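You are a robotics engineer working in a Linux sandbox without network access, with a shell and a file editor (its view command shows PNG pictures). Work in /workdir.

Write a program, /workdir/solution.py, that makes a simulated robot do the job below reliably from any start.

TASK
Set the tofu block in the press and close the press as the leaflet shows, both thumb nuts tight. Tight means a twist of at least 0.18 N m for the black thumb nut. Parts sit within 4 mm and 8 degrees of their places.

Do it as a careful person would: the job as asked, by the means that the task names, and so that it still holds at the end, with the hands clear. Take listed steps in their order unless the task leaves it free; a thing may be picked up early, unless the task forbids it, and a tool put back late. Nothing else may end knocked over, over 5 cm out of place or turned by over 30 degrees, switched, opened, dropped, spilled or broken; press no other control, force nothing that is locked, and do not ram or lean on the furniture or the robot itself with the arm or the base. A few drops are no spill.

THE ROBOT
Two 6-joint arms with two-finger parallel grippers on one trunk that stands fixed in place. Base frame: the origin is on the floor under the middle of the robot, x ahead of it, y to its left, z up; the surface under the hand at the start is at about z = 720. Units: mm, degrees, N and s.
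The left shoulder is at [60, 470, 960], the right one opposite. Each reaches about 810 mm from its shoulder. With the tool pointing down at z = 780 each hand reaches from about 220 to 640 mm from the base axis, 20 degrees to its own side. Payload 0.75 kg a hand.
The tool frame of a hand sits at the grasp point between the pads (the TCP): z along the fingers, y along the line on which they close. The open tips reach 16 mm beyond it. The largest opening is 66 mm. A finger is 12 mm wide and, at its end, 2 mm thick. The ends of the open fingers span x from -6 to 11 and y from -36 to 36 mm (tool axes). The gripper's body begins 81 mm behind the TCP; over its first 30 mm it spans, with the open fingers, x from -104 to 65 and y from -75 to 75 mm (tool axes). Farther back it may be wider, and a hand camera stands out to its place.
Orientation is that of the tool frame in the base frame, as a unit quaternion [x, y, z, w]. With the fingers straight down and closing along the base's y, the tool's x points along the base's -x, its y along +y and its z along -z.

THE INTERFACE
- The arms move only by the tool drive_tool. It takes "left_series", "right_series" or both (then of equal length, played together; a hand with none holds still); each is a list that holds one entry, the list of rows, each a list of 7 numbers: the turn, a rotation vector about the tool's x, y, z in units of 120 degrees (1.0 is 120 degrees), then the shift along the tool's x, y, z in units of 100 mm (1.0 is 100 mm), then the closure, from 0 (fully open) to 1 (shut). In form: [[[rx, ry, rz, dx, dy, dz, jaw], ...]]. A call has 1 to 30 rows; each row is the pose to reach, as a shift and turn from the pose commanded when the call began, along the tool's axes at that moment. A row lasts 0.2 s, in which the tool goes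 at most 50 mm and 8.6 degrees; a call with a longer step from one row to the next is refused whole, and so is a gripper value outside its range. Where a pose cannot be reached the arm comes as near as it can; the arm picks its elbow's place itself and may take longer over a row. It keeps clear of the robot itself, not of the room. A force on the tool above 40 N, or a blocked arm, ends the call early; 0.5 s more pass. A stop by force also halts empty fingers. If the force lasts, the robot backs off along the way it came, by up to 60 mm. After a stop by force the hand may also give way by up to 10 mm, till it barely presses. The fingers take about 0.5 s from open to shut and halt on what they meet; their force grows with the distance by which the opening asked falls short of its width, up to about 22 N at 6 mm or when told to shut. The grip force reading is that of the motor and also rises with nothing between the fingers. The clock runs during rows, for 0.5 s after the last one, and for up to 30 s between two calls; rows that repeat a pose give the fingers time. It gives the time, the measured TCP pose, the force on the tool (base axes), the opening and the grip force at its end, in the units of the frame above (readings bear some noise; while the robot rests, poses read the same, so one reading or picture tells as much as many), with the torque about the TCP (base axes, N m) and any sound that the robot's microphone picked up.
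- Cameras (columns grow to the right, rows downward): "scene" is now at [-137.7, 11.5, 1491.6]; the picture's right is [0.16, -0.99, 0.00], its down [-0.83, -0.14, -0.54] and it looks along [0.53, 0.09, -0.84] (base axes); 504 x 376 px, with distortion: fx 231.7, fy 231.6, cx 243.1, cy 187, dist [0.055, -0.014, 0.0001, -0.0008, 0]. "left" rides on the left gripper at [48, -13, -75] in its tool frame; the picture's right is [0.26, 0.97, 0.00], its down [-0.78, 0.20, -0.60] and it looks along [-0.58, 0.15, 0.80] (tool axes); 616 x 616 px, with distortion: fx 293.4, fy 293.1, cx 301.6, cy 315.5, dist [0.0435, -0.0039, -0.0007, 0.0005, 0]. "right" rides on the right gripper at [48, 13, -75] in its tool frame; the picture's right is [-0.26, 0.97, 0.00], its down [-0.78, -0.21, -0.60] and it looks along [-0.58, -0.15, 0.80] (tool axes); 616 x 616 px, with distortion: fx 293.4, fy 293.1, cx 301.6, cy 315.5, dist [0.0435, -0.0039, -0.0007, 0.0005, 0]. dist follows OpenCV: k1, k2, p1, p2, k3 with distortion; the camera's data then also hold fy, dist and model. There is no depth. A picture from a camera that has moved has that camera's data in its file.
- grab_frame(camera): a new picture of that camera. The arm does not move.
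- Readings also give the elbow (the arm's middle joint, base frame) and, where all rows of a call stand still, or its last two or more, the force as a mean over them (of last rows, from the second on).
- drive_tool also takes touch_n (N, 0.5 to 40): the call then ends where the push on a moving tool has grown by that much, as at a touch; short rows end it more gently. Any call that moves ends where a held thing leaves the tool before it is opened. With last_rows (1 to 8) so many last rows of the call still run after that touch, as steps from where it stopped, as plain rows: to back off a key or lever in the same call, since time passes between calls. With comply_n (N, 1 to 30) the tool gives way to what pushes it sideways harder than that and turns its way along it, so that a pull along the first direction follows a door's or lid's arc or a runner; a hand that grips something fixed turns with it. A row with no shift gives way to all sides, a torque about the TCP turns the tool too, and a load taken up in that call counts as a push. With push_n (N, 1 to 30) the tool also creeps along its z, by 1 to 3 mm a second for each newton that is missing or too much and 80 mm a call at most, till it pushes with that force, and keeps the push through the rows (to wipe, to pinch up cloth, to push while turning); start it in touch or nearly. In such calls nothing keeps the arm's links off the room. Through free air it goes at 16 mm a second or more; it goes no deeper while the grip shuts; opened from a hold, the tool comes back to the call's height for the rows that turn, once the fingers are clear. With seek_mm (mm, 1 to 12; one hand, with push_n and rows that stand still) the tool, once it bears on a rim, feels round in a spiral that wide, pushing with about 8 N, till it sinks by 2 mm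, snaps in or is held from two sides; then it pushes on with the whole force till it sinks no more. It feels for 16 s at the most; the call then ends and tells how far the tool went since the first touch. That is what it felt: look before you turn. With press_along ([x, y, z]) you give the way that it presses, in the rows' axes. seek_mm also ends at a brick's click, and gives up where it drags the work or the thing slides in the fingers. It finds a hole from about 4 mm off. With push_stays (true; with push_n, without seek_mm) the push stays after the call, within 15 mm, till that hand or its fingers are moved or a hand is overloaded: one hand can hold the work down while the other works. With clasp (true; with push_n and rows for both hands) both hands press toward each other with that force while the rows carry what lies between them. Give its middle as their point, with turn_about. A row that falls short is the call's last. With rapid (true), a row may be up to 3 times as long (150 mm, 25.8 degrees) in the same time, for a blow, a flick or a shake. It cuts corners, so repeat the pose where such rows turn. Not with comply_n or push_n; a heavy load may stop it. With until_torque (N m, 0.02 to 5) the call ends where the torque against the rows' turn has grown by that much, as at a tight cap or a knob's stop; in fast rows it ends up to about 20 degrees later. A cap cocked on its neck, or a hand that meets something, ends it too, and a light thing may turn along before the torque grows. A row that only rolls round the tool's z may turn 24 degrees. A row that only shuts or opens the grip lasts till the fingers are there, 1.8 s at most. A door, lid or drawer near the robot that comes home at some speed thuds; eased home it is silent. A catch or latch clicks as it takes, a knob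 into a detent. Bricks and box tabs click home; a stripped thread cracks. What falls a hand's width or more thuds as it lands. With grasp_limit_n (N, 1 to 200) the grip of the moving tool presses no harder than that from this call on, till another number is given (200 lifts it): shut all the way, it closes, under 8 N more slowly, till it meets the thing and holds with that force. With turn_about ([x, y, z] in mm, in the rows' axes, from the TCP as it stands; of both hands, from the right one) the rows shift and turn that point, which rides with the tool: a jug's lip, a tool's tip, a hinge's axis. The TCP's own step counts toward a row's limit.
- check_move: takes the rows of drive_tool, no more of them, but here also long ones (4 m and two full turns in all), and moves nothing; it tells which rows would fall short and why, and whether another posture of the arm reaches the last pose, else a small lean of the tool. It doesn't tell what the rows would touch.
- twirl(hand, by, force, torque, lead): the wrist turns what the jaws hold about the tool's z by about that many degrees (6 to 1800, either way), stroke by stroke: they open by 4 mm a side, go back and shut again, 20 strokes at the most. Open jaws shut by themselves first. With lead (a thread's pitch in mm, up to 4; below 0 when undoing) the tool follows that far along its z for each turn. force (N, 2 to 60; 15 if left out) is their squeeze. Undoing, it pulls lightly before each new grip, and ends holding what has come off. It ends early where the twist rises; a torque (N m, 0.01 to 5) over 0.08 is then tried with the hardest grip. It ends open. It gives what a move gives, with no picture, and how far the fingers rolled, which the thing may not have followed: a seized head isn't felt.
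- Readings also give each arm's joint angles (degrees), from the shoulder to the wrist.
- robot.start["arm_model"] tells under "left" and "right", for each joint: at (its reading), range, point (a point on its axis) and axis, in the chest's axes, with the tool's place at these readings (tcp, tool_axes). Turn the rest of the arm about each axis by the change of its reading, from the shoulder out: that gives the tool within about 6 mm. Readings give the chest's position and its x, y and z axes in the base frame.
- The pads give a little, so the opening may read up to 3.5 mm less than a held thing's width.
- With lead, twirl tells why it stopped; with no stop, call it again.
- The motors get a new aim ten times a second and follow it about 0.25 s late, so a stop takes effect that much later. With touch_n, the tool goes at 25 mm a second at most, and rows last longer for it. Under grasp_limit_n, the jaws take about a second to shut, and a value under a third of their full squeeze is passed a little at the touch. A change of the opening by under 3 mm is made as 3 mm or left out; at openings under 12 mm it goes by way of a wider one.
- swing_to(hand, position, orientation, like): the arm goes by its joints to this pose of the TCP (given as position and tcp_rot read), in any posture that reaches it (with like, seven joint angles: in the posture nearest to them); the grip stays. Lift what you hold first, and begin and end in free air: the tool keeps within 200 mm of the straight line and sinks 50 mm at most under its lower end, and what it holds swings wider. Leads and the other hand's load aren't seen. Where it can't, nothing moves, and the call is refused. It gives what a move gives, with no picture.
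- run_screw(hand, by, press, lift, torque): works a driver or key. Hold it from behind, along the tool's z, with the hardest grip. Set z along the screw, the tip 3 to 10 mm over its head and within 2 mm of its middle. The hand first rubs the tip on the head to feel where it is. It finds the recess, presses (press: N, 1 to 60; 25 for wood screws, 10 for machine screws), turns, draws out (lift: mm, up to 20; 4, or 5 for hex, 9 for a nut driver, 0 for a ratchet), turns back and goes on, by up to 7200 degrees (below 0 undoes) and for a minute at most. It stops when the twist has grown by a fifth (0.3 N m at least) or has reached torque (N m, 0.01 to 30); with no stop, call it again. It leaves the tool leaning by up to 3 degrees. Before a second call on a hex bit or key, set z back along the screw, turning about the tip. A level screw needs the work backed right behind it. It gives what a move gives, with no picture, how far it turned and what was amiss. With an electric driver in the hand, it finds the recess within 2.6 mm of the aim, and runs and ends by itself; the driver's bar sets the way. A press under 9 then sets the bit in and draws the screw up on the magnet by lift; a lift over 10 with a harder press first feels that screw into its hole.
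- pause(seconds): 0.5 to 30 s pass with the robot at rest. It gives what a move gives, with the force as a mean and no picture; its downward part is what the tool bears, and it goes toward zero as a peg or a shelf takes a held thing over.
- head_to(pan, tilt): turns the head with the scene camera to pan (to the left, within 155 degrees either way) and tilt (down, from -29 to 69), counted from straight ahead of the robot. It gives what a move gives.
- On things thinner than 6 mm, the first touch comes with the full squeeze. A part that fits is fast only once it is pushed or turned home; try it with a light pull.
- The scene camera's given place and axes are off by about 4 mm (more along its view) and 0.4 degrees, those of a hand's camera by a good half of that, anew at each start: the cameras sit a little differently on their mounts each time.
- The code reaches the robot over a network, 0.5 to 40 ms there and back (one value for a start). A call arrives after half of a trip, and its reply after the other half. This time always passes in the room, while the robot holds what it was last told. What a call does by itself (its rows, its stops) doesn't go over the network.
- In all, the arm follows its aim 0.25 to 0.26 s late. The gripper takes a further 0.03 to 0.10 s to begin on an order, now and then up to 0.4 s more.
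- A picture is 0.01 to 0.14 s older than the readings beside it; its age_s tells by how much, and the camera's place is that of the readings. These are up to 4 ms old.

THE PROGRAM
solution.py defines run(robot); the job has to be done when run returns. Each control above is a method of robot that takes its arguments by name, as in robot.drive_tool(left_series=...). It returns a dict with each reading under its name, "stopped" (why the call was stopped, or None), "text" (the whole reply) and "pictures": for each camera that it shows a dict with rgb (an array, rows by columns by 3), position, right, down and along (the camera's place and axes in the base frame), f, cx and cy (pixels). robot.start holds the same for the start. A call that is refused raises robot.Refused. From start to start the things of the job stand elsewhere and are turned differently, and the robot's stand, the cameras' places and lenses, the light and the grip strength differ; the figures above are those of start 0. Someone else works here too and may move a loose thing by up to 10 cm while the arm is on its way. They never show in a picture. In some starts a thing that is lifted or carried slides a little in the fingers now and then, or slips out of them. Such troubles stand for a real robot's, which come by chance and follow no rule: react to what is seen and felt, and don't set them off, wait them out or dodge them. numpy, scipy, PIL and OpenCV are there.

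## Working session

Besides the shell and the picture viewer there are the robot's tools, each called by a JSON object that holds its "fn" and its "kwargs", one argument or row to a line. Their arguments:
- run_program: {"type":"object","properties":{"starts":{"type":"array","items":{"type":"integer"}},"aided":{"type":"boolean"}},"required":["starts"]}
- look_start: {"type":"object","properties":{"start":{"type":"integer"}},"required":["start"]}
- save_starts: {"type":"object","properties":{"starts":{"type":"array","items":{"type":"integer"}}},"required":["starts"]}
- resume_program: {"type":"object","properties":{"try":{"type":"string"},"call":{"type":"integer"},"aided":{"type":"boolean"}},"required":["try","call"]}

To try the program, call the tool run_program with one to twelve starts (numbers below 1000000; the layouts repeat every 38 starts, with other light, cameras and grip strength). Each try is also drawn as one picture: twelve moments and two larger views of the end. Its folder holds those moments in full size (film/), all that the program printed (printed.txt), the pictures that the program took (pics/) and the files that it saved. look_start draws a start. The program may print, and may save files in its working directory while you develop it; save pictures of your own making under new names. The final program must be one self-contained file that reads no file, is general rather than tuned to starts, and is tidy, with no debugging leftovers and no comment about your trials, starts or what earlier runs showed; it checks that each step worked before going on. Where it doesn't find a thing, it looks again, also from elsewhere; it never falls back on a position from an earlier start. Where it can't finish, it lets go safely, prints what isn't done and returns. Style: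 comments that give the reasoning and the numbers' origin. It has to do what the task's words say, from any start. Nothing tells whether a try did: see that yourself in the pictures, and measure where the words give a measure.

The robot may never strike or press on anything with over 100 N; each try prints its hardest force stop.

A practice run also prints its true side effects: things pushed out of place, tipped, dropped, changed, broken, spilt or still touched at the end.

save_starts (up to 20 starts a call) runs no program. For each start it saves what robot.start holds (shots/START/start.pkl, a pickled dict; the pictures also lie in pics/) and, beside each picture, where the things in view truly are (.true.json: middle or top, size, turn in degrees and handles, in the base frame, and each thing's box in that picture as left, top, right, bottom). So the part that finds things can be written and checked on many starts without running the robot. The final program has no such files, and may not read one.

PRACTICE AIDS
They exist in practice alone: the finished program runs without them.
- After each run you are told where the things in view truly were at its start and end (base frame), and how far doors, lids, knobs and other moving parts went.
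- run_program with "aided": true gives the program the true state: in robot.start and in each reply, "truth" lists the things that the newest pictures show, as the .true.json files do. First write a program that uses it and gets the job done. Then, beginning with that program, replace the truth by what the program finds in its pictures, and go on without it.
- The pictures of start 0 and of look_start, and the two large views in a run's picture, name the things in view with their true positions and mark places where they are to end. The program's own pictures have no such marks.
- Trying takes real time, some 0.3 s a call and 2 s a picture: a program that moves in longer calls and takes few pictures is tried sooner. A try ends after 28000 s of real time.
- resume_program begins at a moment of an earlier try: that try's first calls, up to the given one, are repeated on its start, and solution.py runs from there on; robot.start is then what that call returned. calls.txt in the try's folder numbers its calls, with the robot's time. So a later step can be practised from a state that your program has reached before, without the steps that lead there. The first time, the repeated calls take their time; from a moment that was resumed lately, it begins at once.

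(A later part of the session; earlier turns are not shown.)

```bash
cd /workdir && cat src/e_world.py
```

```text
# ---------------------------------------------------------------- where things and hands truly are

TABLE, BOARD_TOP = 720.0, 729.0
# Shape, and the turn after which the thing looks the same (0: any).
KINDS = {'board': (board_shape, 360), 'base': (base_shape, 180), 'bar': (bar_shape, 180), 'basket': (basket_shape, 180),
         'tofu': (tofu_shape, 180), 'plate': (plate_shape, 180), 'nut': (nut_shape, 60), 'collar': (collar_shape, 0)}

# The other ways in which a thing can lie on a flat top, as a turn about one of its axes.
LIES = {'bar': [('x', 90)], 'tofu': [('x', 90)], 'collar': [('x', 90)], 'basket': [('x', 90), ('y', 90), ('x', 180)],
        'plate': [('x', 135), ('y', 133), ('x', 180)], 'nut': [('y', 58), ('y', 90), ('y', 180)]}

# An arm's errors and their standard deviations: the joints' zeros, the part of these that changes
# from pose to pose, the sag under the arm's weight, and the camera's seat on the hand.
ZERO, SLACK, SAG, SEAT = slice(0, 6), slice(6, 12), slice(12, 18), slice(18, 24)
ARM_DOUBT = np.array([1, 1.5, 1.5, 2.5, 2.5, 2.5] + [0.12, 0.15, 0.2, 0.2, 0.2, 0.2]
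                     + [0, 0.5, 0.5, 0.5, 0.5, 0] + [2.5, 2, 3, 0.25, 0.25, 0.25])

# How far a load may shift and turn about the fingertips (tool axes): as the fingers shut on it,
# from one picture to the next, and when it slides. The flat pads leave it free in their plane, and give a little.
SEIZED, CARRIED, SLID = [1.5, 2, 1.5, 1.5, 3, 4], [0.5, 0.1, 0.5, 0.15, 1, 0.15], [5, 0.7, 5, 3.5, 10, 1.5]
PROPPED = [6, 6, 6, 10, 10, 10]                             # the doubt about a thing that may lean on something
TIP = np.array([2.0, 0, 15.75])                             # the middle between the fingertips


class Thing:
    def __init__(self, kind, first):
        self.kind, self.slot = kind, slice(first, first + 6)
        self.shape, self.period = KINDS[kind][0](), KINDS[kind][1]
        self.T = None                                       # pose in the parent's frame, once it is found
        self.parent = None                                  # None for the room, an arm, or another thing
        self.seen, self.matched = False, 0.0                # in the newest picture, and the share of its edges that matched
        self.sure = False                                   # a hand camera has confirmed it
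        self.tumbled = False                                # it may lie anyhow, not only upright
        self.post = None                                    # once it is in the press: -1 or 1 on a post, else 0
        self.came_from = self.bound_for = None              # where it was last taken up, and where it was to go
        self.width = 0                                      # where it was last gripped
        self.twists = []                                    # what a nut has withstood, step by step (N m)

    def proof(self):
        """The share of its edges that must match: more at first sight than where it is known or was
        put. The tofu's bare outline all but fits the basket, too."""
        return 0.62 if self.sure or self.parent else 0.85 if self.kind == 'tofu' else 0.72

    def lying(self, R):
        """Its pose when turned by R, with its middle over the origin and its lowest point at height 0."""
        points = self.shape.cloud @ R.T
        return pose(-np.r_[(points.min(0) + points.max(0))[:2] / 2, points[:, 2].min()], R)


class World:
    """A Kalman filter over the arms' errors and the things' poses, fed by the hand cameras."""

    def __init__(self, robot):
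        self.robot = robot
        self.left, self.right = self.arms = [Arm(robot, 'left'), Arm(robot, 'right')]
        kinds = ['base', 'board', 'bar', 'plate', 'tofu', 'basket', 'nut', 'nut', 'collar', 'collar']
        self.things = [Thing(kind, 48 + 6 * n) for n, kind in enumerate(kinds)]
        self.base, self.board, self.bar, self.plate, self.tofu, self.basket = self.things[:6]
        self.nuts, self.collars = self.things[6:8], self.things[8:]
        self.x = np.zeros(48 + 6 * len(kinds))
        self.P = np.diag(np.r_[ARM_DOUBT, ARM_DOUBT, np.zeros(6 * len(kinds))] ** 2)
        for n, arm in enumerate(self.arms):
            data = robot.start['pictures'][arm.side]
            axes = Rotation.from_matrix(np.c_[data['right'], data['down'], data['along']]).as_matrix()
            arm.slot, arm.looked_from = slice(24 * n, 24 * n + 24), arm.q
            arm.seat = inv(forward(arm.side, arm.q)) @ pose(data['position'], axes)

    # -- poses

    def joint_error(self, arm, q, x=None):
        e = (self.x if x is None else x)[arm.slot]
        return e[ZERO] + e[SLACK] + e[SAG] * gravity(q)

    def tool(self, arm, x=None):
        return forward(arm.side, arm.q + self.joint_error(arm, arm.q, x))

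    def camera(self, arm, x=None):
        return self.tool(arm, x) @ from_six((self.x if x is None else x)[arm.slot][SEAT]) @ arm.seat

    def where(self, body, x=None):
        if body is None or isinstance(body, Arm):
            return np.eye(4) if body is None else self.tool(body, x)
        return self.where(body.parent, x) @ body.T @ from_six((self.x if x is None else x)[body.slot])

    def known(self):
        return [thing for thing in self.things if thing.T is not None]

    def put(self, thing, T, doubt, parent=None):
        """Start anew on a thing: it is at T in the room, give or take doubt, and moves with parent."""
        thing.parent, thing.T = parent, inv(self.where(parent)) @ T
        self.x[thing.slot], self.P[thing.slot], self.P[:, thing.slot] = 0, 0, 0
        self.loosen(thing, doubt)

    def loosen(self, thing, doubt):
        self.P[thing.slot, thing.slot] += np.diag(np.square(doubt, dtype=float))

    def slide(self, load, doubt):
        about = inv(load.T) @ pose(TIP)
        rate = slopes(lambda v: to_six(about @ from_six(v) @ inv(about)), np.zeros(6)) * doubt
        self.P[load.slot, load.slot] += rate @ rate.T

    # -- the filter

    def linear(self, arm, body):
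        """A body's pose in an arm's camera, how that changes with the filter's state, and its covariance."""
        T = inv(self.camera(arm)) @ self.where(body)
        used, link = set(range(arm.slot.start, arm.slot.stop)), body
        while link is not None:
            used |= set(range(link.slot.start, link.slot.stop))
            link = None if isinstance(link, Arm) else link.parent
        rate = np.zeros((6, len(self.x)))
        for k in used:
            x = self.x.copy()
            x[k] += 0.01
            rate[:, k] = to_six(inv(T) @ inv(self.camera(arm, x)) @ self.where(body, x)) / 0.01
        return T, rate, rate @ self.P @ rate.T + 1e-6 * np.eye(6)

    def measure(self, picture, arm, body, shape, start=None, least=0.62):
        """Fit a body in the picture. If its edges match, and the pose is a likely one, learn from it."""
        expected, rate, spread = self.linear(arm, body)
        result = picture.match(shape, expected, spread) if start is None else picture.fit(shape, expected, spread, start, (5, 4, 3, 2))
        if result is None:
            return False
        T, information, matched = result
        change = to_six(inv(expected) @ T)
        if body in self.things:
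            body.matched = matched
        if matched < least or change @ np.linalg.solve(spread, change) > 40:
            return False
        before = self.x.copy()
        for again in range(3):
            self.x = before + self.P @ rate.T @ np.linalg.solve(spread, change + rate @ (self.x - before))
            if np.abs(change).max() < 1.5:
                break
            expected, rate, spread = self.linear(arm, body)
            change = to_six(inv(expected) @ T)
        gain = self.P @ rate.T
        self.P -= gain @ np.linalg.solve(np.eye(6) + information @ spread, information) @ gain.T
        self.P = (self.P + self.P.T) / 2
        for thing in self.known():
            thing.T = thing.T @ from_six(self.x[thing.slot])
            self.x[thing.slot] = 0
        return True

    def calibrate(self, arm, data):
        """Find the camera's seat from the outline of the open fingers."""
        picture, fingers = Picture(data), fingers_shape(arm.opening)
        T = inv(self.camera(arm)) @ self.tool(arm)
        _, start = picture.scan(fingers, T, grid(span(7, 0.7), span(6, 0.7), span(9, 1), [0], [0], [0]), 2)
        return self.measure(picture, arm, arm, fingers, start, 0.8)

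    def stage(self, picture, arm, thing, riders=True):
        """Tell the picture what may hide the thing, with or without what rides on it."""
        view = inv(self.camera(arm))
        picture.blocks = [(picture.fingers, view @ self.tool(arm))] + [
            (other.shape, view @ self.where(other)) for other in self.known()
            if (other.sure or other.parent) and other not in (thing, self.board) and (riders or other.parent is not thing)]

    def forget(self, arm):
        """Between pictures the arm's slack changes as far as the arm has moved. All else is let
        drift a little, so that the filter gets over a wrong match."""
        keep = 0.9 * np.exp(-np.abs(arm.q - arm.looked_from).max() / 25)
        arm.looked_from, (zero, slack) = arm.q, (np.arange(len(self.x))[arm.slot][part] for part in (ZERO, SLACK))
        self.x[slack] *= keep
        self.P[slack] *= keep
        self.P[:, slack] *= keep
        self.P[slack, slack] += (1 - keep ** 2) * ARM_DOUBT[SLACK] ** 2
        self.P[zero, zero] += 0.02 ** 2
        for thing in self.known():
            thing.seen, thing.matched = False, 0.0
            if thing.parent is arm:
                self.slide(thing, CARRIED)
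            else:
                self.loosen(thing, [0.1, 0.1, 0, 0, 0, 0.03])

    def shifted(self, picture, arm, thing):
        """Does the load or the base match clearly better if it is taken to have slid?"""
        kept = self.P.copy()
        if thing.parent is arm:
            self.slide(thing, SLID)
        else:
            self.loosen(thing, [3, 3, 0, 0, 0, 2])
        if self.measure(picture, arm, thing, thing.shape, least=max(0.62, thing.matched + 0.08)):
            return True
        self.P = kept
        return False

    def observe(self, arm, data):
        """Take in a picture: follow up all known things in it."""
        self.forget(arm)
        picture = Picture(data)
        picture.fingers = fingers_shape(arm.opening)
        for good in (0.85, 0):                              # the plain matches first: they steady the doubtful ones
            for thing in self.known():
                if not thing.seen and self.large(picture, thing, inv(self.camera(arm)) @ self.where(thing)):
                    self.stage(picture, arm, thing)
                    watched = thing.parent is arm or (thing is self.base and thing.sure and thing.matched)
                    thing.seen = bool(not good and watched and self.shifted(picture, arm, thing)) or self.measure(
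                        picture, arm, thing, thing.shape, least=max(good, thing.proof()))
                    thing.sure |= thing.seen
        return picture

    # -- finding things

    def resting(self, thing, place, yaw):
        """The poses in which a thing may lie about a place, each with its doubt."""
        x, y = place[:2]
        if thing is self.board:
            return [(flat(x, y, TABLE, yaw), [4, 4, 0.1, 0.02, 0.02, 1])]
        if thing is self.base:
            return [(flat(x, y, BOARD_TOP, yaw), [8, 8, 0.1, 0.03, 0.03, 8])]
        if thing is self.bar:                               # on its rests, or beside them
            return [(flat(x, y, BOARD_TOP + 9, yaw), [8, 8, 3, 0.5, 0.5, 8])]
        outward = -unit(slopes(lambda p: self.on_board(p[None]), place)[0])
        over = -self.on_board(place)
        radius = np.max(apply(flat(0, 0, 0, yaw), thing.shape.cloud[thing.shape.cloud[:, 2] < 3]) @ outward)
        found = [(flat(x, y, z, yaw), [8, 8, 0.3, 0.2, 0.2, 8])
                 for z, fits in ((BOARD_TOP, over < 8), (TABLE, over > radius - 8)) if fits]
        if -8 < over < radius + 8:                          # tipped over the board's edge, with its rim on the table
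            sine = (BOARD_TOP - TABLE) / (radius + np.clip(over, 3, radius))
            tipped = from_six(np.r_[x, y, TABLE + radius * sine, np.cross([0, 0, 1], outward) * np.degrees(np.arcsin(sine))])
            found.append((tipped @ flat(0, 0, 0, yaw), [8, 8, 3, 6, 6, 8]))
        return found

    def on_board(self, points):
        """How far points lie within the board's outline."""
        return np.min([340, 165] - np.abs(apply(inv(self.where(self.board)), points)[..., :2]), axis=-1)

    def blobs(self, picture, view, thing):
        """Places where a patch of the thing's size and colour stands out, each with how plainly."""
        core = thing.shape.high[1]
        radius = np.linalg.norm(thing.shape.high[:2]) if thing.period > 60 else core
        cell = 4.0 if radius > 90 else 2.5
        xs, ys = 430 + span(270, cell), span(300 if thing is self.base else 560, cell)
        points = level(grid(xs, ys), BOARD_TOP + min(thing.shape.high[2] / 2, 20))
        seen = apply(view, points)
        pixels = picture.project(seen)
        valid = picture.inside(pixels)
        valid[valid] = picture.hidden(unit(seen[valid])) > np.linalg.norm(seen[valid], axis=1) + (-20 if thing.tumbled else 25)
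        valid = cv2.erode(valid.reshape(len(xs), -1).astype(np.float32), np.ones((5, 5)))
        colour = cv2.remap(picture.feature(thing.shape.tone), pixels.reshape(len(xs), -1, 2).astype(np.float32), None, cv2.INTER_LINEAR)

        # Keep only what is narrower than the thing, with board and table each on its own level.
        square, parts = np.ones((2 * int((1.3 * core + 8) / cell) + 1,) * 2), [valid > 0]
        if self.board.T is not None:
            eye = inv(view)[:3, 3]
            inside = self.on_board(eye + (points - eye) * (BOARD_TOP - eye[2]) / (points[0, 2] - eye[2])).reshape(valid.shape)
            parts = [(valid > 0) & (inside > 0), (valid > 0) & (inside <= 0)]
        ground = [cv2.dilate(cv2.erode(np.where(part, cv2.GaussianBlur(colour, (0, 0), 1), 9), square), square) for part in parts]
        colour = np.select(parts, [np.maximum(colour - g, 0) for g in ground])
        x, y = np.meshgrid(span(1.2 * radius + 14, cell), span(1.2 * radius + 14, cell))
        r = np.hypot(x, y)

        def mean(where):
            kernel = where.astype(np.float32) / where.sum()
            share = cv2.filter2D(valid, -1, kernel, borderType=cv2.BORDER_CONSTANT)
            return cv2.filter2D(colour * valid, -1, kernel, borderType=cv2.BORDER_CONSTANT) / (share + 1e-3), share

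        # The patch must stand out from each side; a strip in the picture does so from two only.
        middle, share = mean(r <= core)
        ring = (r > 1.1 * radius + 4) & (r < 1.2 * radius + 14)
        sides = [mean(ring & (a > 2 * np.abs(b))) for a, b in ((x, y), (-x, y), (y, x), (-y, x))]
        score = (middle - np.max([value * (part > 0.2) for value, part in sides], axis=0)) * share * (share > 0.45)
        if self.board.T is not None:                        # the leaflet and other tables lie beyond these bounds
            own = apply(inv(self.where(self.board)), points)
            score *= np.all(np.abs(own[:, :2]) < [460, 190], axis=1).reshape(score.shape)
        peaks = (score == cv2.dilate(score, np.ones((13, 13)))) & (score > 0.015)
        return sorted(zip(score[peaks], points[peaks.ravel()]), key=lambda pair: -pair[0])[:4]

    def candidates(self, picture, view, thing):
        """Score, pose and doubt of each place at which the picture seems to show a thing, the best first."""
        if thing is self.board:                             # the press stands on it, both along the table
            places, reach, size = [(1, self.where(self.base)[:3, 3])], 150, 150
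            yaws = np.arange(-96, -83, 1)
        elif thing is self.base and thing.T is not None:    # it has been moved; its ends must not be mixed up
            places, reach, size = [(1, self.where(thing)[:3, 3])], 125, 230
            yaws = yaw_of(self.where(thing)) + span(60, 4)
        else:
            size = 2 * np.linalg.norm(thing.shape.high[:2])
            places, reach = self.blobs(picture, view, thing), 0.25 * size + 2
            yaws = np.arange(0, thing.period or 1, 5 if thing.period > 60 else 10)
        lies = [(np.eye(4), yaws)]
        if thing.tumbled:
            lies += [(thing.lying(turn(*lie)), yaws if lie[1] == 180 else range(0, 360, 10)) for lie in LIES[thing.kind]]
            reach += 5
        found = []
        for plain, place in places:
            pixel = np.linalg.norm(apply(view, place)) / picture.focal[0]
            blur = max(0.8, 0.02 * size / pixel)
            shifts = span(reach, 1.2 * blur * pixel)
            moves = grid(shifts, shifts, [0], [0], [0], [0])
            for n, (lie, headings) in enumerate(lies):
                moves_along = moves @ np.kron(np.eye(2), lie[:3, :3])
                scans = [(*picture.scan(thing.shape, view @ T @ lie, moves_along, blur, plain=0.5 * thing.tumbled), doubt)
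                         for yaw in headings for T, doubt in self.resting(thing, place, yaw)]
                score, T, doubt = max(scans, key=lambda scan: scan[0])
                if T is not None:
                    doubts = [doubt] * (n == 0) + [PROPPED] * thing.tumbled
                    found += [(score * plain / (plain + 0.3), inv(view) @ T, doubt) for doubt in doubts]
        return sorted(found, key=lambda candidate: -candidate[0])

    def overview(self, data):
        """Find what is missing in a picture of the head camera. That is too coarse for a fit, and
        its errors of place and axes shift all that it finds alike."""
        picture = Picture(data)
        view = inv(pose(data['position'], np.c_[data['right'], data['down'], data['along']]))
        common = np.zeros((len(self.x), 2))
        for thing in self.things:
            if thing.T is None and (thing is self.base or self.base.T is not None):
                picture.blocks = [(other.shape, view @ self.where(other)) for other in self.known() if other is not self.board]
                for score, T, doubt in self.candidates(picture, view, thing):
                    # Both may look white, but the tofu's top is even, and the basket's is not.
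                    rival = self.basket if picture.mottle(view @ T, 40) < 0.16 else self.tofu
                    if score > 0.07 and thing is not rival and not self.clashes(thing, T):
                        self.put(thing, T, [4, 4, *doubt[2:]])
                        common[thing.slot.start:thing.slot.start + 3] = T[:2, :3].T * [8, 6]
                        break
        self.P += common @ common.T

    def find(self, picture, arm, thing):
        """Search a hand camera's picture for a thing that isn't known, or isn't where it was. One
        that may lie anyhow half matches in several ways, so there the best match counts."""
        view, kept = inv(self.camera(arm)), (thing.T, thing.parent, thing.sure, thing.matched, self.P.copy())

        def guesses():
            if thing.post:                                  # on its post's axis, or else only nudged
                yield self.where(thing), [0.2, 0.2, 3, 0.3, 0.3, 20], thing.parent
            elif thing.T is not None:
                upright = thing.parent is None and tilt_of(self.where(thing)) < 2
                yield self.where(thing), [5, 5, 0.3, 0.2, 0.2, 6] if upright else [5, 5, 3, 4, 4, 6], thing.parent
            self.stage(picture, arm, thing, riders=False)
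            yield from [(T, doubt, None) for score, T, doubt in self.candidates(picture, view, thing)[:10] if score > 0.05
                        and self.in_view(picture, thing, view @ T) > 0.6
                        and not any(other.sure for other in self.clashes(thing, T))]

        def attempt(guess, least):
            self.put(thing, *guess)
            self.stage(picture, arm, thing)
            thing.sure, thing.matched = False, 0.0
            found, matched = self.measure(picture, arm, thing, thing.shape, least=max(least, thing.proof())), thing.matched
            if not found:
                thing.T, thing.parent, thing.sure, thing.matched, self.P = *kept[:4], kept[4].copy()
            return found, matched

        def merit(guess):
            return attempt(guess, np.inf)[1] - 0.05 * (guess[1] is PROPPED)

        for guess in sorted(guesses(), key=merit)[-1:] if thing.tumbled else guesses():
            if attempt(guess, kept[3] + 0.08 if thing.seen else 0.72)[0]:
                thing.seen = thing.sure = True
                thing.post = thing.post if thing.parent else None
                for other in self.clashes(thing, self.where(thing)):
                    other.T = other.T if other.sure or other.parent or other is self.base else None
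                return True
        return False

    def review(self, picture, arm):
        """Search the picture for all loose things that are missing, or not where or as it should show them."""
        for thing in self.things:
            if thing.parent in self.arms or (thing.sure and thing.post is not None) or (thing is not self.base and self.base.T is None):
                continue
            self.stage(picture, arm, thing, riders=False)
            T = None if thing.T is None or thing is self.board else inv(self.camera(arm)) @ self.where(thing)
            due = T is not None and self.in_view(picture, thing, T) > 0.8
            if thing.seen:
                if thing.tumbled and due and thing.matched < 0.85:
                    self.find(picture, arm, thing)
            elif (due or not thing.sure) and not self.find(picture, arm, thing) and due and np.linalg.norm(T[:3, 3]) < 320:
                thing.T, thing.sure = thing.T if thing.sure or thing.parent or thing is self.base else None, False

    def large(self, picture, thing, T):
        """Does the thing, at the pose T in the camera, show large enough to be told?"""
        return thing.shape.high[1] * picture.focal[0] / np.linalg.norm(T[:3, 3]) > 7.5

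    def in_view(self, picture, thing, T):
        """Share of a thing's top, at the pose T in the camera, that the picture would show."""
        shape = thing.shape
        points = apply(T, level(grid(*np.linspace(shape.low, shape.high, 7).T[:2]), min(shape.high[2], 30)))
        return self.large(picture, thing, T) * np.mean(picture.inside(picture.project(points))
                                                       & (picture.hidden(unit(points)) > np.linalg.norm(points, axis=1)))

    def clashes(self, thing, T):
        """The known things in whose middle the thing would be at T."""
        def within(other):
            own = apply(inv(self.where(other)), T[:3, 3])
            return np.all(np.abs(own[:2]) < other.shape.high[:2] + 6) and -12 < own[2] < other.shape.high[2] - 3

        return [other for other in self.known() if self.board not in (thing, other) and thing not in (other, other.parent)
                and not (thing.tumbled and other is self.base) and within(other)]
```

```bash
cd /workdir && cat src/f_plan.py
```

```text
# ---------------------------------------------------------------- how to hold things, and where

REACH = 592                                                 # of the wrist; it leaves the elbow 25 degrees of bend

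# The robot keeps its hands off its own body, which ends at this x below this z. Beside the fingers,
# the ends of their rail, the camera and the motor get there first. All as check_move tells it.
DECK_X, DECK_Z = 180, 842
OUTERMOST = np.r_[grid([-18, 6], [-76, 76], [-88, -130]), grid([64], [-13, 13], [-78]), grid([-111], [-12, 12], [-109, -150])]

WIDTH = {'base': 6, 'basket': 3, 'tofu': 56, 'plate': 16, 'bar': 30, 'collar': 24, 'nut': 31}       # between the pads

# Where a thing that has tumbled can be pinched: a point, the axis along which the fingers close, the width there.
X, Y, Z = np.eye(3)
PINCHES = {'nut': [((0, 0, 13), turn('z', a) @ X, 35 if a % 60 else 31) for a in range(0, 180, 30)],
           'collar': [((0, 0, 5), turn('z', a) @ X, 24) for a in range(0, 180, 15)],
           'bar': [((0, 0, 6), Y, 30), ((0, 0, 6), Z, 12)],
           'tofu': [((0, 0, 18), Y, 56), ((0, 0, 18), Z, 36)],
           'plate': [((0, 0, 17), Y, 16), ((0, 0, 3), Y, 58)] + [(p, Z, 6) for p in grid([-38, 0, 38], [-20, 20], [3])],
           'basket': [(p, X, 3) for p in grid([-51.5, 51.5], [-18, 0, 18], [36])] + [(p, Y, 3) for p in grid([-28, 28], [-31.5, 31.5], [36])]
           + [(p, Z, 46) for p in grid([-34, 34], [-26, 26], [23])]}

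# Height of each part's underside in the closed press: floor 7, basket's bottom 4, tofu 36,
# plate with rib 28, bar 12, collar 10. Then the height at which it first meets what guides it.
SEATS = {'basket': (7, 15), 'tofu': (11, 53), 'plate': (47, 53), 'bar': (75, POST_TOP), 'collar': (87, POST_TOP), 'nut': (97, POST_TOP)}

RESTS = rests_shape()
Route = namedtuple('Route', 'cost arm grip width end')


def opening_for(width):
    return min(width + 20, 66)


@cache
def grips(kind):
    """Tool poses in a thing's frame, each with its cost, the cheapest first. The fingers may lean
    about the line on which they close, since the pads stay flat, best so that the camera comes to
    look from above. Leaning across that line is a last resort."""
    leans, slants = (0, 6, -6, 12, -12, 18, -18, 24, -24, 30, -30), (0, 6, -6)
    if kind == 'base':                                      # by the middle of a long rim, leaning clear of the posts
        spots = [((x, 56 * k, 9), a, k * (1 if a else -1) * slant, abs(x) / 3 + slant)
                 for x in (0, 12, -12) for k in (1, -1) for a in (0, 180) for slant in (12, 18, 24, 30)]
        leans, slants = (0, 6, -6), (0,)
    elif kind == 'basket':                                  # by a long wall, with most of it before the camera
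        spots = [((32 * k, 31.5 * j, 27), 90 - 90 * k, 0, 0) for k in (1, -1) for j in (1, -1)]
    elif kind == 'bar':
        spots = [((x, 0, z), a, 0, abs(x) / 2.5 + 2 * z + 4) for x in (0, 12, -12, 24, -24) for z in (-2, 4) for a in (0, 180)]
    elif kind in ('tofu', 'plate'):                         # the tofu's fingers come to stand in the basket's slots
        spots = [((0, 0, 15 if kind == 'tofu' else 10), a, 0, 0) for a in (0, 180)]
    else:                                                   # a nut where it is narrowest to the touch
        spots = [((0, 0, 6 if kind == 'nut' else 3.5), a, 0, 0) for a in range(0, 360, 60 if kind == 'nut' else 15)]
        slants = (0,)
    tip = TIP * [0, 1, 1] if kind == 'nut' else TIP         # a nut has to lie on the wrist's axis
    found = [(cost + abs(lean) + 0.35 * lean + 5 * abs(more),
              pose(point, turn('z', azimuth) @ turn('x', slant + more) @ turn('y', -lean) @ DOWN) @ pose(-tip))
             for point, azimuth, slant, cost in spots for lean in leans for more in slants]
    return sorted(found, key=lambda pair: pair[0])


def pinches(kind, T):
    """Tool poses in the frame of a thing that lies at T, each with a cost and the width: from above,
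    leaning as far as a hand can over a top."""
    for point, axis, width in PINCHES[kind]:
        for y in (axis, -axis) * bool(abs(T[2, :3] @ axis) < 0.75):
            x = unit(np.cross(T[2, :3], y))
            for lean, depth in grid(span(48, 6), (7, 2)):
                G = pose(point, np.c_[x, y, np.cross(x, y)] @ turn('y', -lean)) @ pose(depth * Z - TIP)
                yield 0.1 * lean + 7 - depth, G, width


def alike(thing, T):
    """The poses in which a thing looks as it does at T."""
    return [T @ flat(0, 0, 0, yaw) for yaw in range(0, 360, 15 if thing.period < 180 else 180)]


class Planner(World):
    """Chooses the arm, the grip and the places for each move."""

    failures = ()                                           # arm and tool pose at each end of the moves that went wrong

    def seat(self, thing, post=0):
        """Where a part belongs, with the base, and the basket within its play, where they are now."""
        T = self.where(self.base)
        if thing in (self.tofu, self.plate) and self.basket.parent is self.base:
            T = T @ flat(*np.clip(self.basket.T[:2, 3], -1.1, 1.1), 0, np.clip(wrap(yaw_of(self.basket.T), 180), -1.5, 1.5))
        return T @ pose((post * POST_X, 0, SEATS[thing.kind][0]))

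    def loose(self):
        return [thing for thing in self.known() if thing.parent is None and thing not in (self.base, self.board)]

    def obstacles(self, but):
        return [(thing.shape, self.where(thing) if thing.post is None else self.seat(thing, thing.post))
                for thing in self.known() if thing is not but and thing is not self.board]

    def strain(self, arm, T, width, obstacles):
        """Cost of having the open hand at T: for a stretched arm, a wrist near its stops, little
        room, and for having failed there before."""
        long, q = stretch(arm.side, T), backward(arm.side, T)
        if not 230 < long < REACH + 4 or abs(q[5]) > 158 or not 18 < q[4] < 120 or abs(q[3]) > 75:
            return np.inf
        hand, board = hand_shape(opening_for(width)), self.where(self.board)
        points = apply(inv(board) @ T, hand.cloud)
        under = np.where(np.all(np.abs(points[:, :2]) < [342, 167], axis=1), BOARD_TOP - TABLE, 0)
        if np.any(points[:, 2] < under + np.where(hand.cloud[:, 2] < -35, 5, 0.4)):
            return np.inf
        room = min(gap(hand, T, *other) for other in obstacles + [(RESTS, board)])
        room = min(room, np.min(205 + 0.25 * points[:, 2] - points[:, 1]))      # the leaflet leans back behind the board
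        if T[0, 3] < 380:                                   # the robot goes by its readings, also on the way in
            outline = np.r_[OUTERMOST, hand.cloud[hand.cloud[:, 2] > -61]]
            x, _, z = apply(forward(arm.side, q - self.joint_error(arm, q)), np.r_[outline, outline - [0, 0, 80]]).T
            room = min(room, np.min(x + 3 * np.maximum(z - DECK_Z, 0)) - DECK_X)
        if room < 1:
            return np.inf
        failed = sum(side == arm.side and np.all(np.abs(to_six(inv(T) @ U)) < [25, 25, 25, 9, 9, 9]) for side, U in self.failures)
        return (3 * max(0, 10 - room) + 15 * max(0, 2.5 - room) + max(0, long - 575) / 3 + 5 * max(0, long - REACH)
                + max(0, abs(q[5]) - 100) / 10 + 5 * failed)

    def route(self, thing, start, goal, upright=False, obstacles=None):
        """The best arm, grip and goal pose to take a thing from start to goal, with the cost; or None."""
        obstacles, best = self.obstacles(thing) if obstacles is None else obstacles, None
        goals = [goal] if thing is self.base else alike(thing, goal)

        def strain(arm, T, G):                              # a hand that holds the base must clear what stands on it
            riding = [(part.shape, T @ part.T) for part in self.known() if part.parent is thing]
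            return self.strain(arm, T @ G, WIDTH[thing.kind], obstacles + riding + [(thing.shape, T)] * (thing is self.base))

        for arm in self.arms:
            if max(np.linalg.norm(T[:2, 3] - SHOULDER[arm.side][:2]) for T in (start, goal)) > 780:
                continue
            for cost, G in grips(thing.kind):
                if best and cost >= best.cost or upright and cost > 0:
                    break
                ends = sorted((end for end in goals if stretch(arm.side, end @ G) < REACH + 4),
                              key=lambda end: abs(backward(arm.side, end @ G)[5]))
                cost += strain(arm, start, G) if ends else np.inf
                for end in ends[:12:1 + len(ends) // 8]:
                    if cost >= (best.cost if best else np.inf):
                        break
                    total = cost + strain(arm, end, G)
                    if total < (best.cost if best else np.inf):
                        best = Route(total, arm, G, WIDTH[thing.kind], end)
        return best

    def spaces(self, margin, taken):
        """Places on the board that keep a margin from its edge, and the room between each and some shapes."""
        places = apply(self.where(self.board), level(grid(span(340 - margin, 12), span(165 - margin, 12)), 9))
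        beyond = [np.abs(apply(inv(T), places) - (s.low + s.high) / 2) - (s.high - s.low) / 2 for s, T in taken]
        return places, np.linalg.norm(np.maximum(beyond, 0)[..., :2], axis=2).min(0)

    def stopover(self, thing, goal, reserved=()):
        """A route to another, free place from which the goal (if any) can be reached in one go.
        The reserved shapes are kept clear, too."""
        board, start = self.where(self.board), self.where(thing)
        if not self.route(thing, start, start):
            return None
        narrow = thing.shape.high[1]
        radius = np.linalg.norm(thing.shape.high[:2]) if thing.period > 60 else narrow
        taken = self.obstacles(thing) + list(reserved) + [(RESTS, board)]
        places, room = self.spaces(min(radius, narrow + 20) + 6, taken)

        def beyond(points, arm):
            return np.maximum(np.linalg.norm(points[..., :2] - SHOULDER[arm.side][:2], axis=-1) - 565, 0)

        far = np.linalg.norm(places - start[:3, 3], axis=1)
        cost = np.min([beyond(places, arm) + beyond(start[:3, 3], arm) for arm in self.arms], axis=0)
        if goal is not None:
            cost += 2 * np.min([beyond(places, arm) + beyond(goal[:3, 3], arm) for arm in self.arms], axis=0)
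        cost += 2 * np.maximum(radius + 35 - room, 0) + 0.03 * far + np.where((room > narrow + 8) & (far > 30), 0, np.inf)
        if goal is not None and thing.period < 180 and self.bar.post is not None and thing.parent is None:
            places = np.r_[places, apply(self.seat(self.bar), [(x, 0, 12) for x in (0, 22, -22)])]
            cost = np.r_[cost, [30, 31, 31]]                # both arms reach the middle of the fitted bar
        best = None
        for tried in range(30):
            k = cost.argmin()
            if cost[k] == np.inf or best and tried > 4:
                break
            cost[np.linalg.norm(places - places[k], axis=1) < 20] = np.inf
            for yaw in (0,) if thing.period < 180 else range(0, 180, 30):
                T = flat(*places[k], yaw_of(start) + yaw)
                if thing.period > 60 and min(gap(thing.shape, T, *other) for other in taken) < 10:
                    continue
                there = self.route(thing, start, T)
                onward = there and (goal is None or self.route(thing, there.end, goal, thing.kind == 'nut', taken[:-1]))
                if onward:
                    there = there._replace(cost=there.cost + (0 if goal is None else onward.cost))
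                    best = there if not best or there.cost < best.cost else best
        return best

    def righting(self, thing):
        """A route that takes a tumbled thing to a roomy place and as near to upright as one grip can.
        The hand leans one way to take it and the other way to set it down: a quarter turn at best."""
        start, obstacles, best = self.where(thing), self.obstacles(thing), None
        taken = obstacles + [(RESTS, self.where(self.board))]
        places, room = self.spaces(50, taken)
        options = []
        for cost, G, width in pinches(thing.kind, start):
            level_pose = turn('x', 180 * (len(LIES[thing.kind]) == 1 and G[2, 2] > 0))      # some have no wrong side up
            way = level_pose @ G[:3, 2]
            options.append((cost, np.degrees(np.arccos(-way[2])), unit(np.cross(Z, way)), level_pose, G, width))
        for arm in self.arms:
            comfort = (2 * np.maximum(110 - room, 0) + np.maximum(np.linalg.norm(places - SHOULDER[arm.side], axis=1) - 520, 0)
                       + np.maximum(340 - places[:, 0], 0) + 0.05 * np.linalg.norm(places - start[:3, 3], axis=1))
            place = places[comfort.argmin()]
            for cost, angle, axis, level_pose, G, width in sorted(options, key=lambda option: option[0] + 2 * max(option[1] - 46, 0)):
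                cost += 0.1 * comfort.min()
                if best and cost + 2 * max(angle - 46, 0) >= best.cost:
                    break
                cost += self.strain(arm, start @ G, width, obstacles + [(thing.shape, start)])
                for left, yaw in grid(np.unique(np.maximum(angle - np.array([46, 38, 25]), 0)), range(0, 360, 30)):
                    if cost + 2 * left >= (best.cost if best else np.inf):
                        break
                    end = flat(*place, yaw) @ thing.lying(from_six(np.r_[0, 0, 0, axis * left])[:3, :3] @ level_pose)
                    total = cost + 2 * left + self.strain(arm, end @ G, width, obstacles)
                    if total < (best.cost if best else np.inf) and min(gap(thing.shape, end, *other) for other in taken) > 10:
                        best = Route(total, arm, G, width, end)
        return best

    def workable(self, T, reach):
        """With the base at T, can upright hands set the tofu and turn both nuts, and can the bar get there?"""
        def within(arm, point):
            return stretch(arm.side, downward(apply(T, point), 0)) < reach

        def far(arm, U):
            return np.linalg.norm(U[:2, 3] - SHOULDER[arm.side][:2])

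        return (all(any(within(arm, (x, 0, POST_TOP + 25)) for arm in self.arms) for x in (POST_X, -POST_X))
                and (self.tofu.post is not None or any(within(arm, (0, 0, 45)) and far(arm, self.where(self.tofu)) < 690 for arm in self.arms))
                and (self.bar.post is not None or any(max(far(arm, T), far(arm, self.where(self.bar))) < reach + 90 for arm in self.arms)))

    def work_place(self):
        """The nearest workable place for the base, as a route, with the loose things that are in the way of it
        and the shapes that the base and the hand take on that way."""
        board, start = self.where(self.board), self.where(self.base)
        fixed = [(RESTS, board)] + [(self.bar.shape, self.where(self.bar))] * (self.bar.parent is None)
        loose = [thing for thing in self.loose() if thing is not self.bar]
        yaw = yaw_of(start) + wrap(yaw_of(board) - yaw_of(start), 180)
        goals = [flat(*place, yaw) for place in apply(board, level(grid(span(235, 8), span(104, 8)), 9))]
        goals = sorted((T for T in goals if self.workable(T, REACH - 9)), key=lambda T: np.linalg.norm(T[:3, 3] - start[:3, 3]))
        best = None
        for goal in goals[:60]:
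            way = [flat(*(start[:3, 3] + f * (goal[:3, 3] - start[:3, 3])), yaw_of(start) + f * (yaw - yaw_of(start))) for f in (0.33, 0.67, 1)]
            if min(gap(self.base.shape, T, *other) for T in way for other in fixed) < 10:
                continue
            route = self.route(self.base, start, goal, obstacles=fixed[1:])
            if route:
                swept = [(self.base.shape, T) for T in way] + [(hand_shape(opening_for(route.width)), T @ route.grip) for T in [start] + way]
                blocking = [thing for thing in loose if min(gap(thing.shape, self.where(thing), *s) for s in swept) < 9]
                cost = route.cost / 2 + np.linalg.norm(goal[:3, 3] - start[:3, 3]) + 60 * (len(blocking) + (self.tofu in blocking))
                if not best or cost < best[0]:
                    best = (cost, route, blocking, swept)
        return best and best[1:]
```

```bash
cd /workdir && cat src/g_move.py
```

```text
# ---------------------------------------------------------------- moving hands and things

SAFE = 900.0                                                # height of the TCP at which a load clears the posts


def raised(T, height):
    return pose((0, 0, height)) @ T


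def parked(side):
    """Beside the board, out of the head camera's and the other hand's way."""
    return downward((300, 430 if side == 'left' else -430, 1000), 0)


class Hands(Planner):
    """Moves that go by what the cameras have shown."""

    def load(self, arm):
        return next((thing for thing in self.known() if thing.parent is arm), None)

    def jostle(self):
        """A touch may have shifted the press, and its parts within their play."""
        self.loosen(self.base, [0.5, 0.5, 0, 0, 0, 0.2])
        for thing in self.known():
            if thing.parent is self.base:
                self.loosen(thing, [0.4, 0.4, 0.3, 0.3, 0.3, 0.3])

    def look(self, arm):
        data = self.robot.grab_frame(camera=arm.side)['pictures'][arm.side]
        squashed = self.tofu.parent is arm and self.tofu.width == 56
        self.tofu.shape = tofu_shape(min(56, arm.opening + 1) if squashed else 56)
        self.review(self.observe(arm, data), arm)

    def joints(self, arm, T, roll=0.0):
        """The readings at which the tool truly is at T."""
        true = backward(arm.side, within_reach(arm.side, T, 599), roll)
        return true - self.joint_error(arm, true - self.joint_error(arm, true))

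    def go(self, arm, *poses, step=35.0):
        """Straight from pose to pose."""
        path = [arm.q]
        for T in poses:
            path += arm.line(path[-1], self.joints(arm, T), step)
        arm.follow(path[1:])

    def clear(self, arm, start, goal):
        """Does a hand with its load pass all things on the way between two poses? It strays by up to 7 mm."""
        load = self.load(arm)
        path = arm.line(self.joints(arm, start), self.joints(arm, goal), 15)
        return all(gap(shape, forward(arm.side, q + self.joint_error(arm, q)) @ T, *other) > 14 for q in path
                   for shape, T in ((load.shape, load.T), (hand_shape(round(arm.opening)), np.eye(4)))
                   for other in self.obstacles(load) + [(RESTS, self.where(self.board))])

    def travel(self, arm, T):
        """Up, over all things and down to T; the other hand makes way first. A load is carried
        no higher than it must be, so that it would not fall far."""
        other = self.arms[arm is self.left]
        if np.linalg.norm(self.tool(other)[:3, 3] - parked(other.side)[:3, 3]) > 60:
            self.park(other)
        now = self.tool(arm)
        if np.linalg.norm(now[:2, 3] - T[:2, 3]) < 15 and np.linalg.norm(rotvec(inv(now) @ T)) < 12:
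            return self.go(arm, T)
        for height in [*np.arange(min(now[2, 3], T[2, 3]), SAFE, 20)] * bool(self.load(arm)) + [SAFE]:
            over = [raised(U, max(0, height - U[2, 3])) for U in (now, T)]
            if height == SAFE or self.clear(arm, *over):
                return self.go(arm, *over, T, step=25 if self.load(arm) else 40)

    def park(self, arm):
        now = self.tool(arm)
        self.go(arm, raised(now, max(0, SAFE + 30 - now[2, 3])), parked(arm.side), step=42)

    def sink(self, arm, goal, way=(0, 0, -1), step=3.5):
        """Come in slowly along a line through the goal: such a move ends within about 0.5 mm of the
        line, which no small correction would. Returns the fingertips' miss: beside the line, and short."""
        def miss():
            off = apply(goal, TIP) - apply(self.tool(arm), TIP)
            return np.linalg.norm(np.cross(off, way)), off @ way

        self.go(arm, pose(-np.array(way) * max(miss()[1] - 2, 7)) @ goal, goal, step=step)
        if miss()[1] > 2 and arm.push < 3.5:                # short, though nothing holds it up
            self.go(arm, pose(np.array(way) * miss()[1] / 2) @ goal, step=step)
        print('   sink', np.round(miss(), 2), arm.push)
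        return miss()

    def holds(self, arm, thing):
        """Do the fingers stand and press as they should on that thing? The pads give by up to 3.5 mm."""
        least = max(thing.width - (13 if thing is self.tofu else 4), 1)
        return not arm.lost and least < arm.opening < least + 10 and arm.squeeze > 2.5

    def pick(self, arm, thing, G, width):
        """Take a thing with the grip G. Tofu keeps a dent from 7 N on, so it is squeezed by some
        10 mm only. The base is pinched aslant, so a hard grip would tip it."""
        planned, opening = self.where(thing) @ G, opening_for(width)
        points = apply(inv(G), thing.shape.cloud)
        depth = TIP[2] - points[np.all(np.abs(points[:, :2]) < [15, opening / 2 + 15], axis=1), 2].min()
        for move, height in ((self.travel, depth + 70), (partial(self.go, step=12), depth + 10)):
            move(arm, self.where(thing) @ G @ pose((0, 0, -height)))
            self.look(arm)
            change = to_six(inv(planned) @ self.where(thing) @ G) if thing.seen else None
            if change is None or np.linalg.norm(change[:3]) > 12 or np.linalg.norm(change[3:]) > 8:
                raise Setback('the %s is not as it was' % thing.kind)
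            if abs(arm.opening - opening) > 3:
                arm.grip(opening)
        goal = self.where(thing) @ G
        for _ in range(2):
            beside, short = self.sink(arm, goal, goal[:3, 2], 5)
            if beside < 2 and short < 3.5:
                break
        if short > 4.5:
            raise Setback('the fingers do not get round the %s' % thing.kind)
        thing.came_from = thing.bound_for = self.where(thing)
        arm.lost, thing.width = False, width
        self.put(thing, thing.came_from, [0.1] * 6, arm)
        self.slide(thing, SEIZED)
        arm.grip(*(width - 12, 8.5, True) if thing is self.tofu else (0, 6 if thing is self.base else 200))
        print('   gripped', arm.opening, arm.squeeze)
        if not self.holds(arm, thing):
            raise Setback('the fingers have missed the %s' % thing.kind)

    def above(self, thing, goal):
        """How far the highest corner of a thing's underside is over its goal."""
        corners = level(rectangle(*thing.shape.high[:2] * (1 if thing.period > 60 else 0.5)), 0)
        return apply(inv(goal) @ self.where(thing), corners)[:, 2].max()

    def watch(self, arm, thing, support):
        """Look at the load and at what it is to be set on."""
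        for _ in range(2):
            self.look(arm)
            if thing.seen and (support is self.board or support.seen):
                return
        missed = support if thing.seen else thing
        missed.sure = False
        raise Setback('the %s is not where it was' % missed.kind)

    def hover(self, arm, thing, support, spot, height):
        """Bring the load to a height plumb over a spot, which is a pose in the support's frame."""
        for _ in range(2):
            self.go(arm, raised(self.where(support) @ spot, height) @ inv(thing.T), step=8)
            self.watch(arm, thing, support)
            if np.linalg.norm(self.offset(thing, support, spot)[:2]) < 3:
                break

    def offset(self, thing, support, spot):
        return (inv(self.where(support) @ spot) @ self.where(thing))[:3, 3]

    def lower(self, arm, thing, support, spot, height):
        self.sink(arm, raised(self.where(support) @ spot, height) @ inv(thing.T))
        self.jostle()
        self.watch(arm, thing, support)
        return self.above(thing, self.where(support) @ spot)

    def bring(self, arm, thing, support, spot, height):
        """Lift the load and carry it to a height over a spot."""
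        thing.bound_for = self.where(support) @ spot
        self.go(arm, raised(self.tool(arm), 30), step=8)
        self.look(arm)
        self.travel(arm, raised(self.where(support) @ spot, height) @ inv(thing.T))
        self.watch(arm, thing, support)

    def place(self, arm, thing, support, spot, entry=0):
        """Set the load on a spot; entry is the height over it at which it has to find its way in.
        The arm is soft, so it presses with a few newtons only where the load catches on an edge.
        Pictures tell least about the place along the press, so further tries are spread that way."""
        self.bring(arm, thing, support, spot, entry + 30)
        way = 0
        for shift in (0, 0.7, -1.5, 1.5, -3, 3):
            aim = pose((way * shift, 0, 0)) @ spot
            self.hover(arm, thing, support, aim, entry + 9)
            if entry > 10 and self.lower(arm, thing, support, aim, entry - 9) > entry - 2.5:
                continue
            if self.lower(arm, thing, support, aim, -1.5) < (3.5 if 0 < entry < 10 else 5):
                thing.tumbled = False
                return self.release(arm, thing, thing.bound_for[2, 3])
            way = way or -np.sign(self.offset(thing, support, pose(spot[:3, 3]))[0])
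        raise Setback('the %s does not go home' % thing.kind)

    def drag(self, arm, thing, support, spot):
        """Slide the load to a spot without lifting it. Its friction bends the arm by a centimetre or
        so, which the aim has to make up for."""
        goal, beyond = self.where(support) @ spot, np.array([0, 0, -1.0])
        for _ in range(4):
            self.go(arm, pose(beyond) @ goal @ inv(thing.T), step=6)
            miss = (goal - self.where(thing))[:3, 3] * [1, 1, 0]
            if np.linalg.norm(miss) < 3.5:
                break
            beyond += miss * min(1, 8 / np.linalg.norm(miss))
        arm.follow([arm.q])
        self.release(arm, thing, BOARD_TOP)
        if np.linalg.norm((self.where(thing) - thing.came_from)[:2, 3]) < 3:
            raise Setback('the %s does not slide' % thing.kind)

    def tip(self, arm, thing, support, spot):
        """Set the load down as it is turned at the spot, and let it topple the rest of the way."""
        thing.bound_for, thing.tumbled = self.where(support) @ spot, True
        self.go(arm, raised(self.tool(arm), 30), step=8)
        self.look(arm)
        self.travel(arm, raised(thing.bound_for, 30) @ inv(thing.T))
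        self.look(arm)
        self.sink(arm, thing.bound_for @ inv(thing.T))
        self.release(arm, thing, BOARD_TOP)

    def over_base(self, thing):
        return thing is not self.base and np.all(np.abs(self.offset(thing, self.base, np.eye(4))[:2]) < self.base.shape.high[:2])

    def release(self, arm, thing, height):
        """Let go of the load, which comes to lie about that high, then back off and look at it."""
        T = self.where(thing)
        if not self.over_base(thing):
            self.put(thing, *min(self.resting(thing, T[:3, 3], yaw_of(T)), key=lambda rest: abs(rest[0][2, 3] - height)))
        else:
            self.put(thing, flat(*T[:2, 3], height, yaw_of(T)), [1.2, 1.2, 0.6, 0.5, 0.5, 1.2], self.base)
        thing.sure = False
        arm.grip(max(opening_for(thing.width), min(arm.opening + 10, 66)))
        self.go(arm, self.tool(arm) @ pose((0, 0, -60)), step=15)
        arm.grip(66)
        self.look(arm)

    def put_back(self, arm, thing):
        """Get rid of a load after a setback: where it came from, unless it is no longer held."""
        thing.tumbled = thing is not self.base
        if not self.holds(arm, thing):
            below = [T[2, 3] for T in (thing.came_from, thing.bound_for) if np.linalg.norm((T - self.where(thing))[:2, 3]) < 8]
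            return self.release(arm, thing, min(below, default=BOARD_TOP + FLOOR * self.over_base(thing)))
        if thing is not self.base and np.linalg.norm(self.where(thing)[:3, 3] - thing.came_from[:3, 3]) > 3:
            self.travel(arm, raised(thing.came_from, 40) @ inv(thing.T))
            self.sink(arm, thing.came_from @ inv(thing.T), step=5)
        self.release(arm, thing, thing.came_from[2, 3])

    def peer(self, point, yaw=0):
        """Look at a point on the board from near by, with the nearer hand turned that far from its arm."""
        arm = min(self.arms, key=lambda arm: np.linalg.norm(point[:2] - SHOULDER[arm.side][:2]))
        outward = unit(point[:2] - SHOULDER[arm.side][:2])
        yaw += np.degrees(np.arctan2(outward[1], outward[0]))
        for lean in range(0, 46, 5):
            T = downward((*point[:2], BOARD_TOP), yaw, lean * outward) @ pose((0, 0, -185))
            T = raised(T, max(0, SAFE - T[2, 3]))
            if stretch(arm.side, T) < REACH:
                break
        self.travel(arm, T)
        self.look(arm)
```

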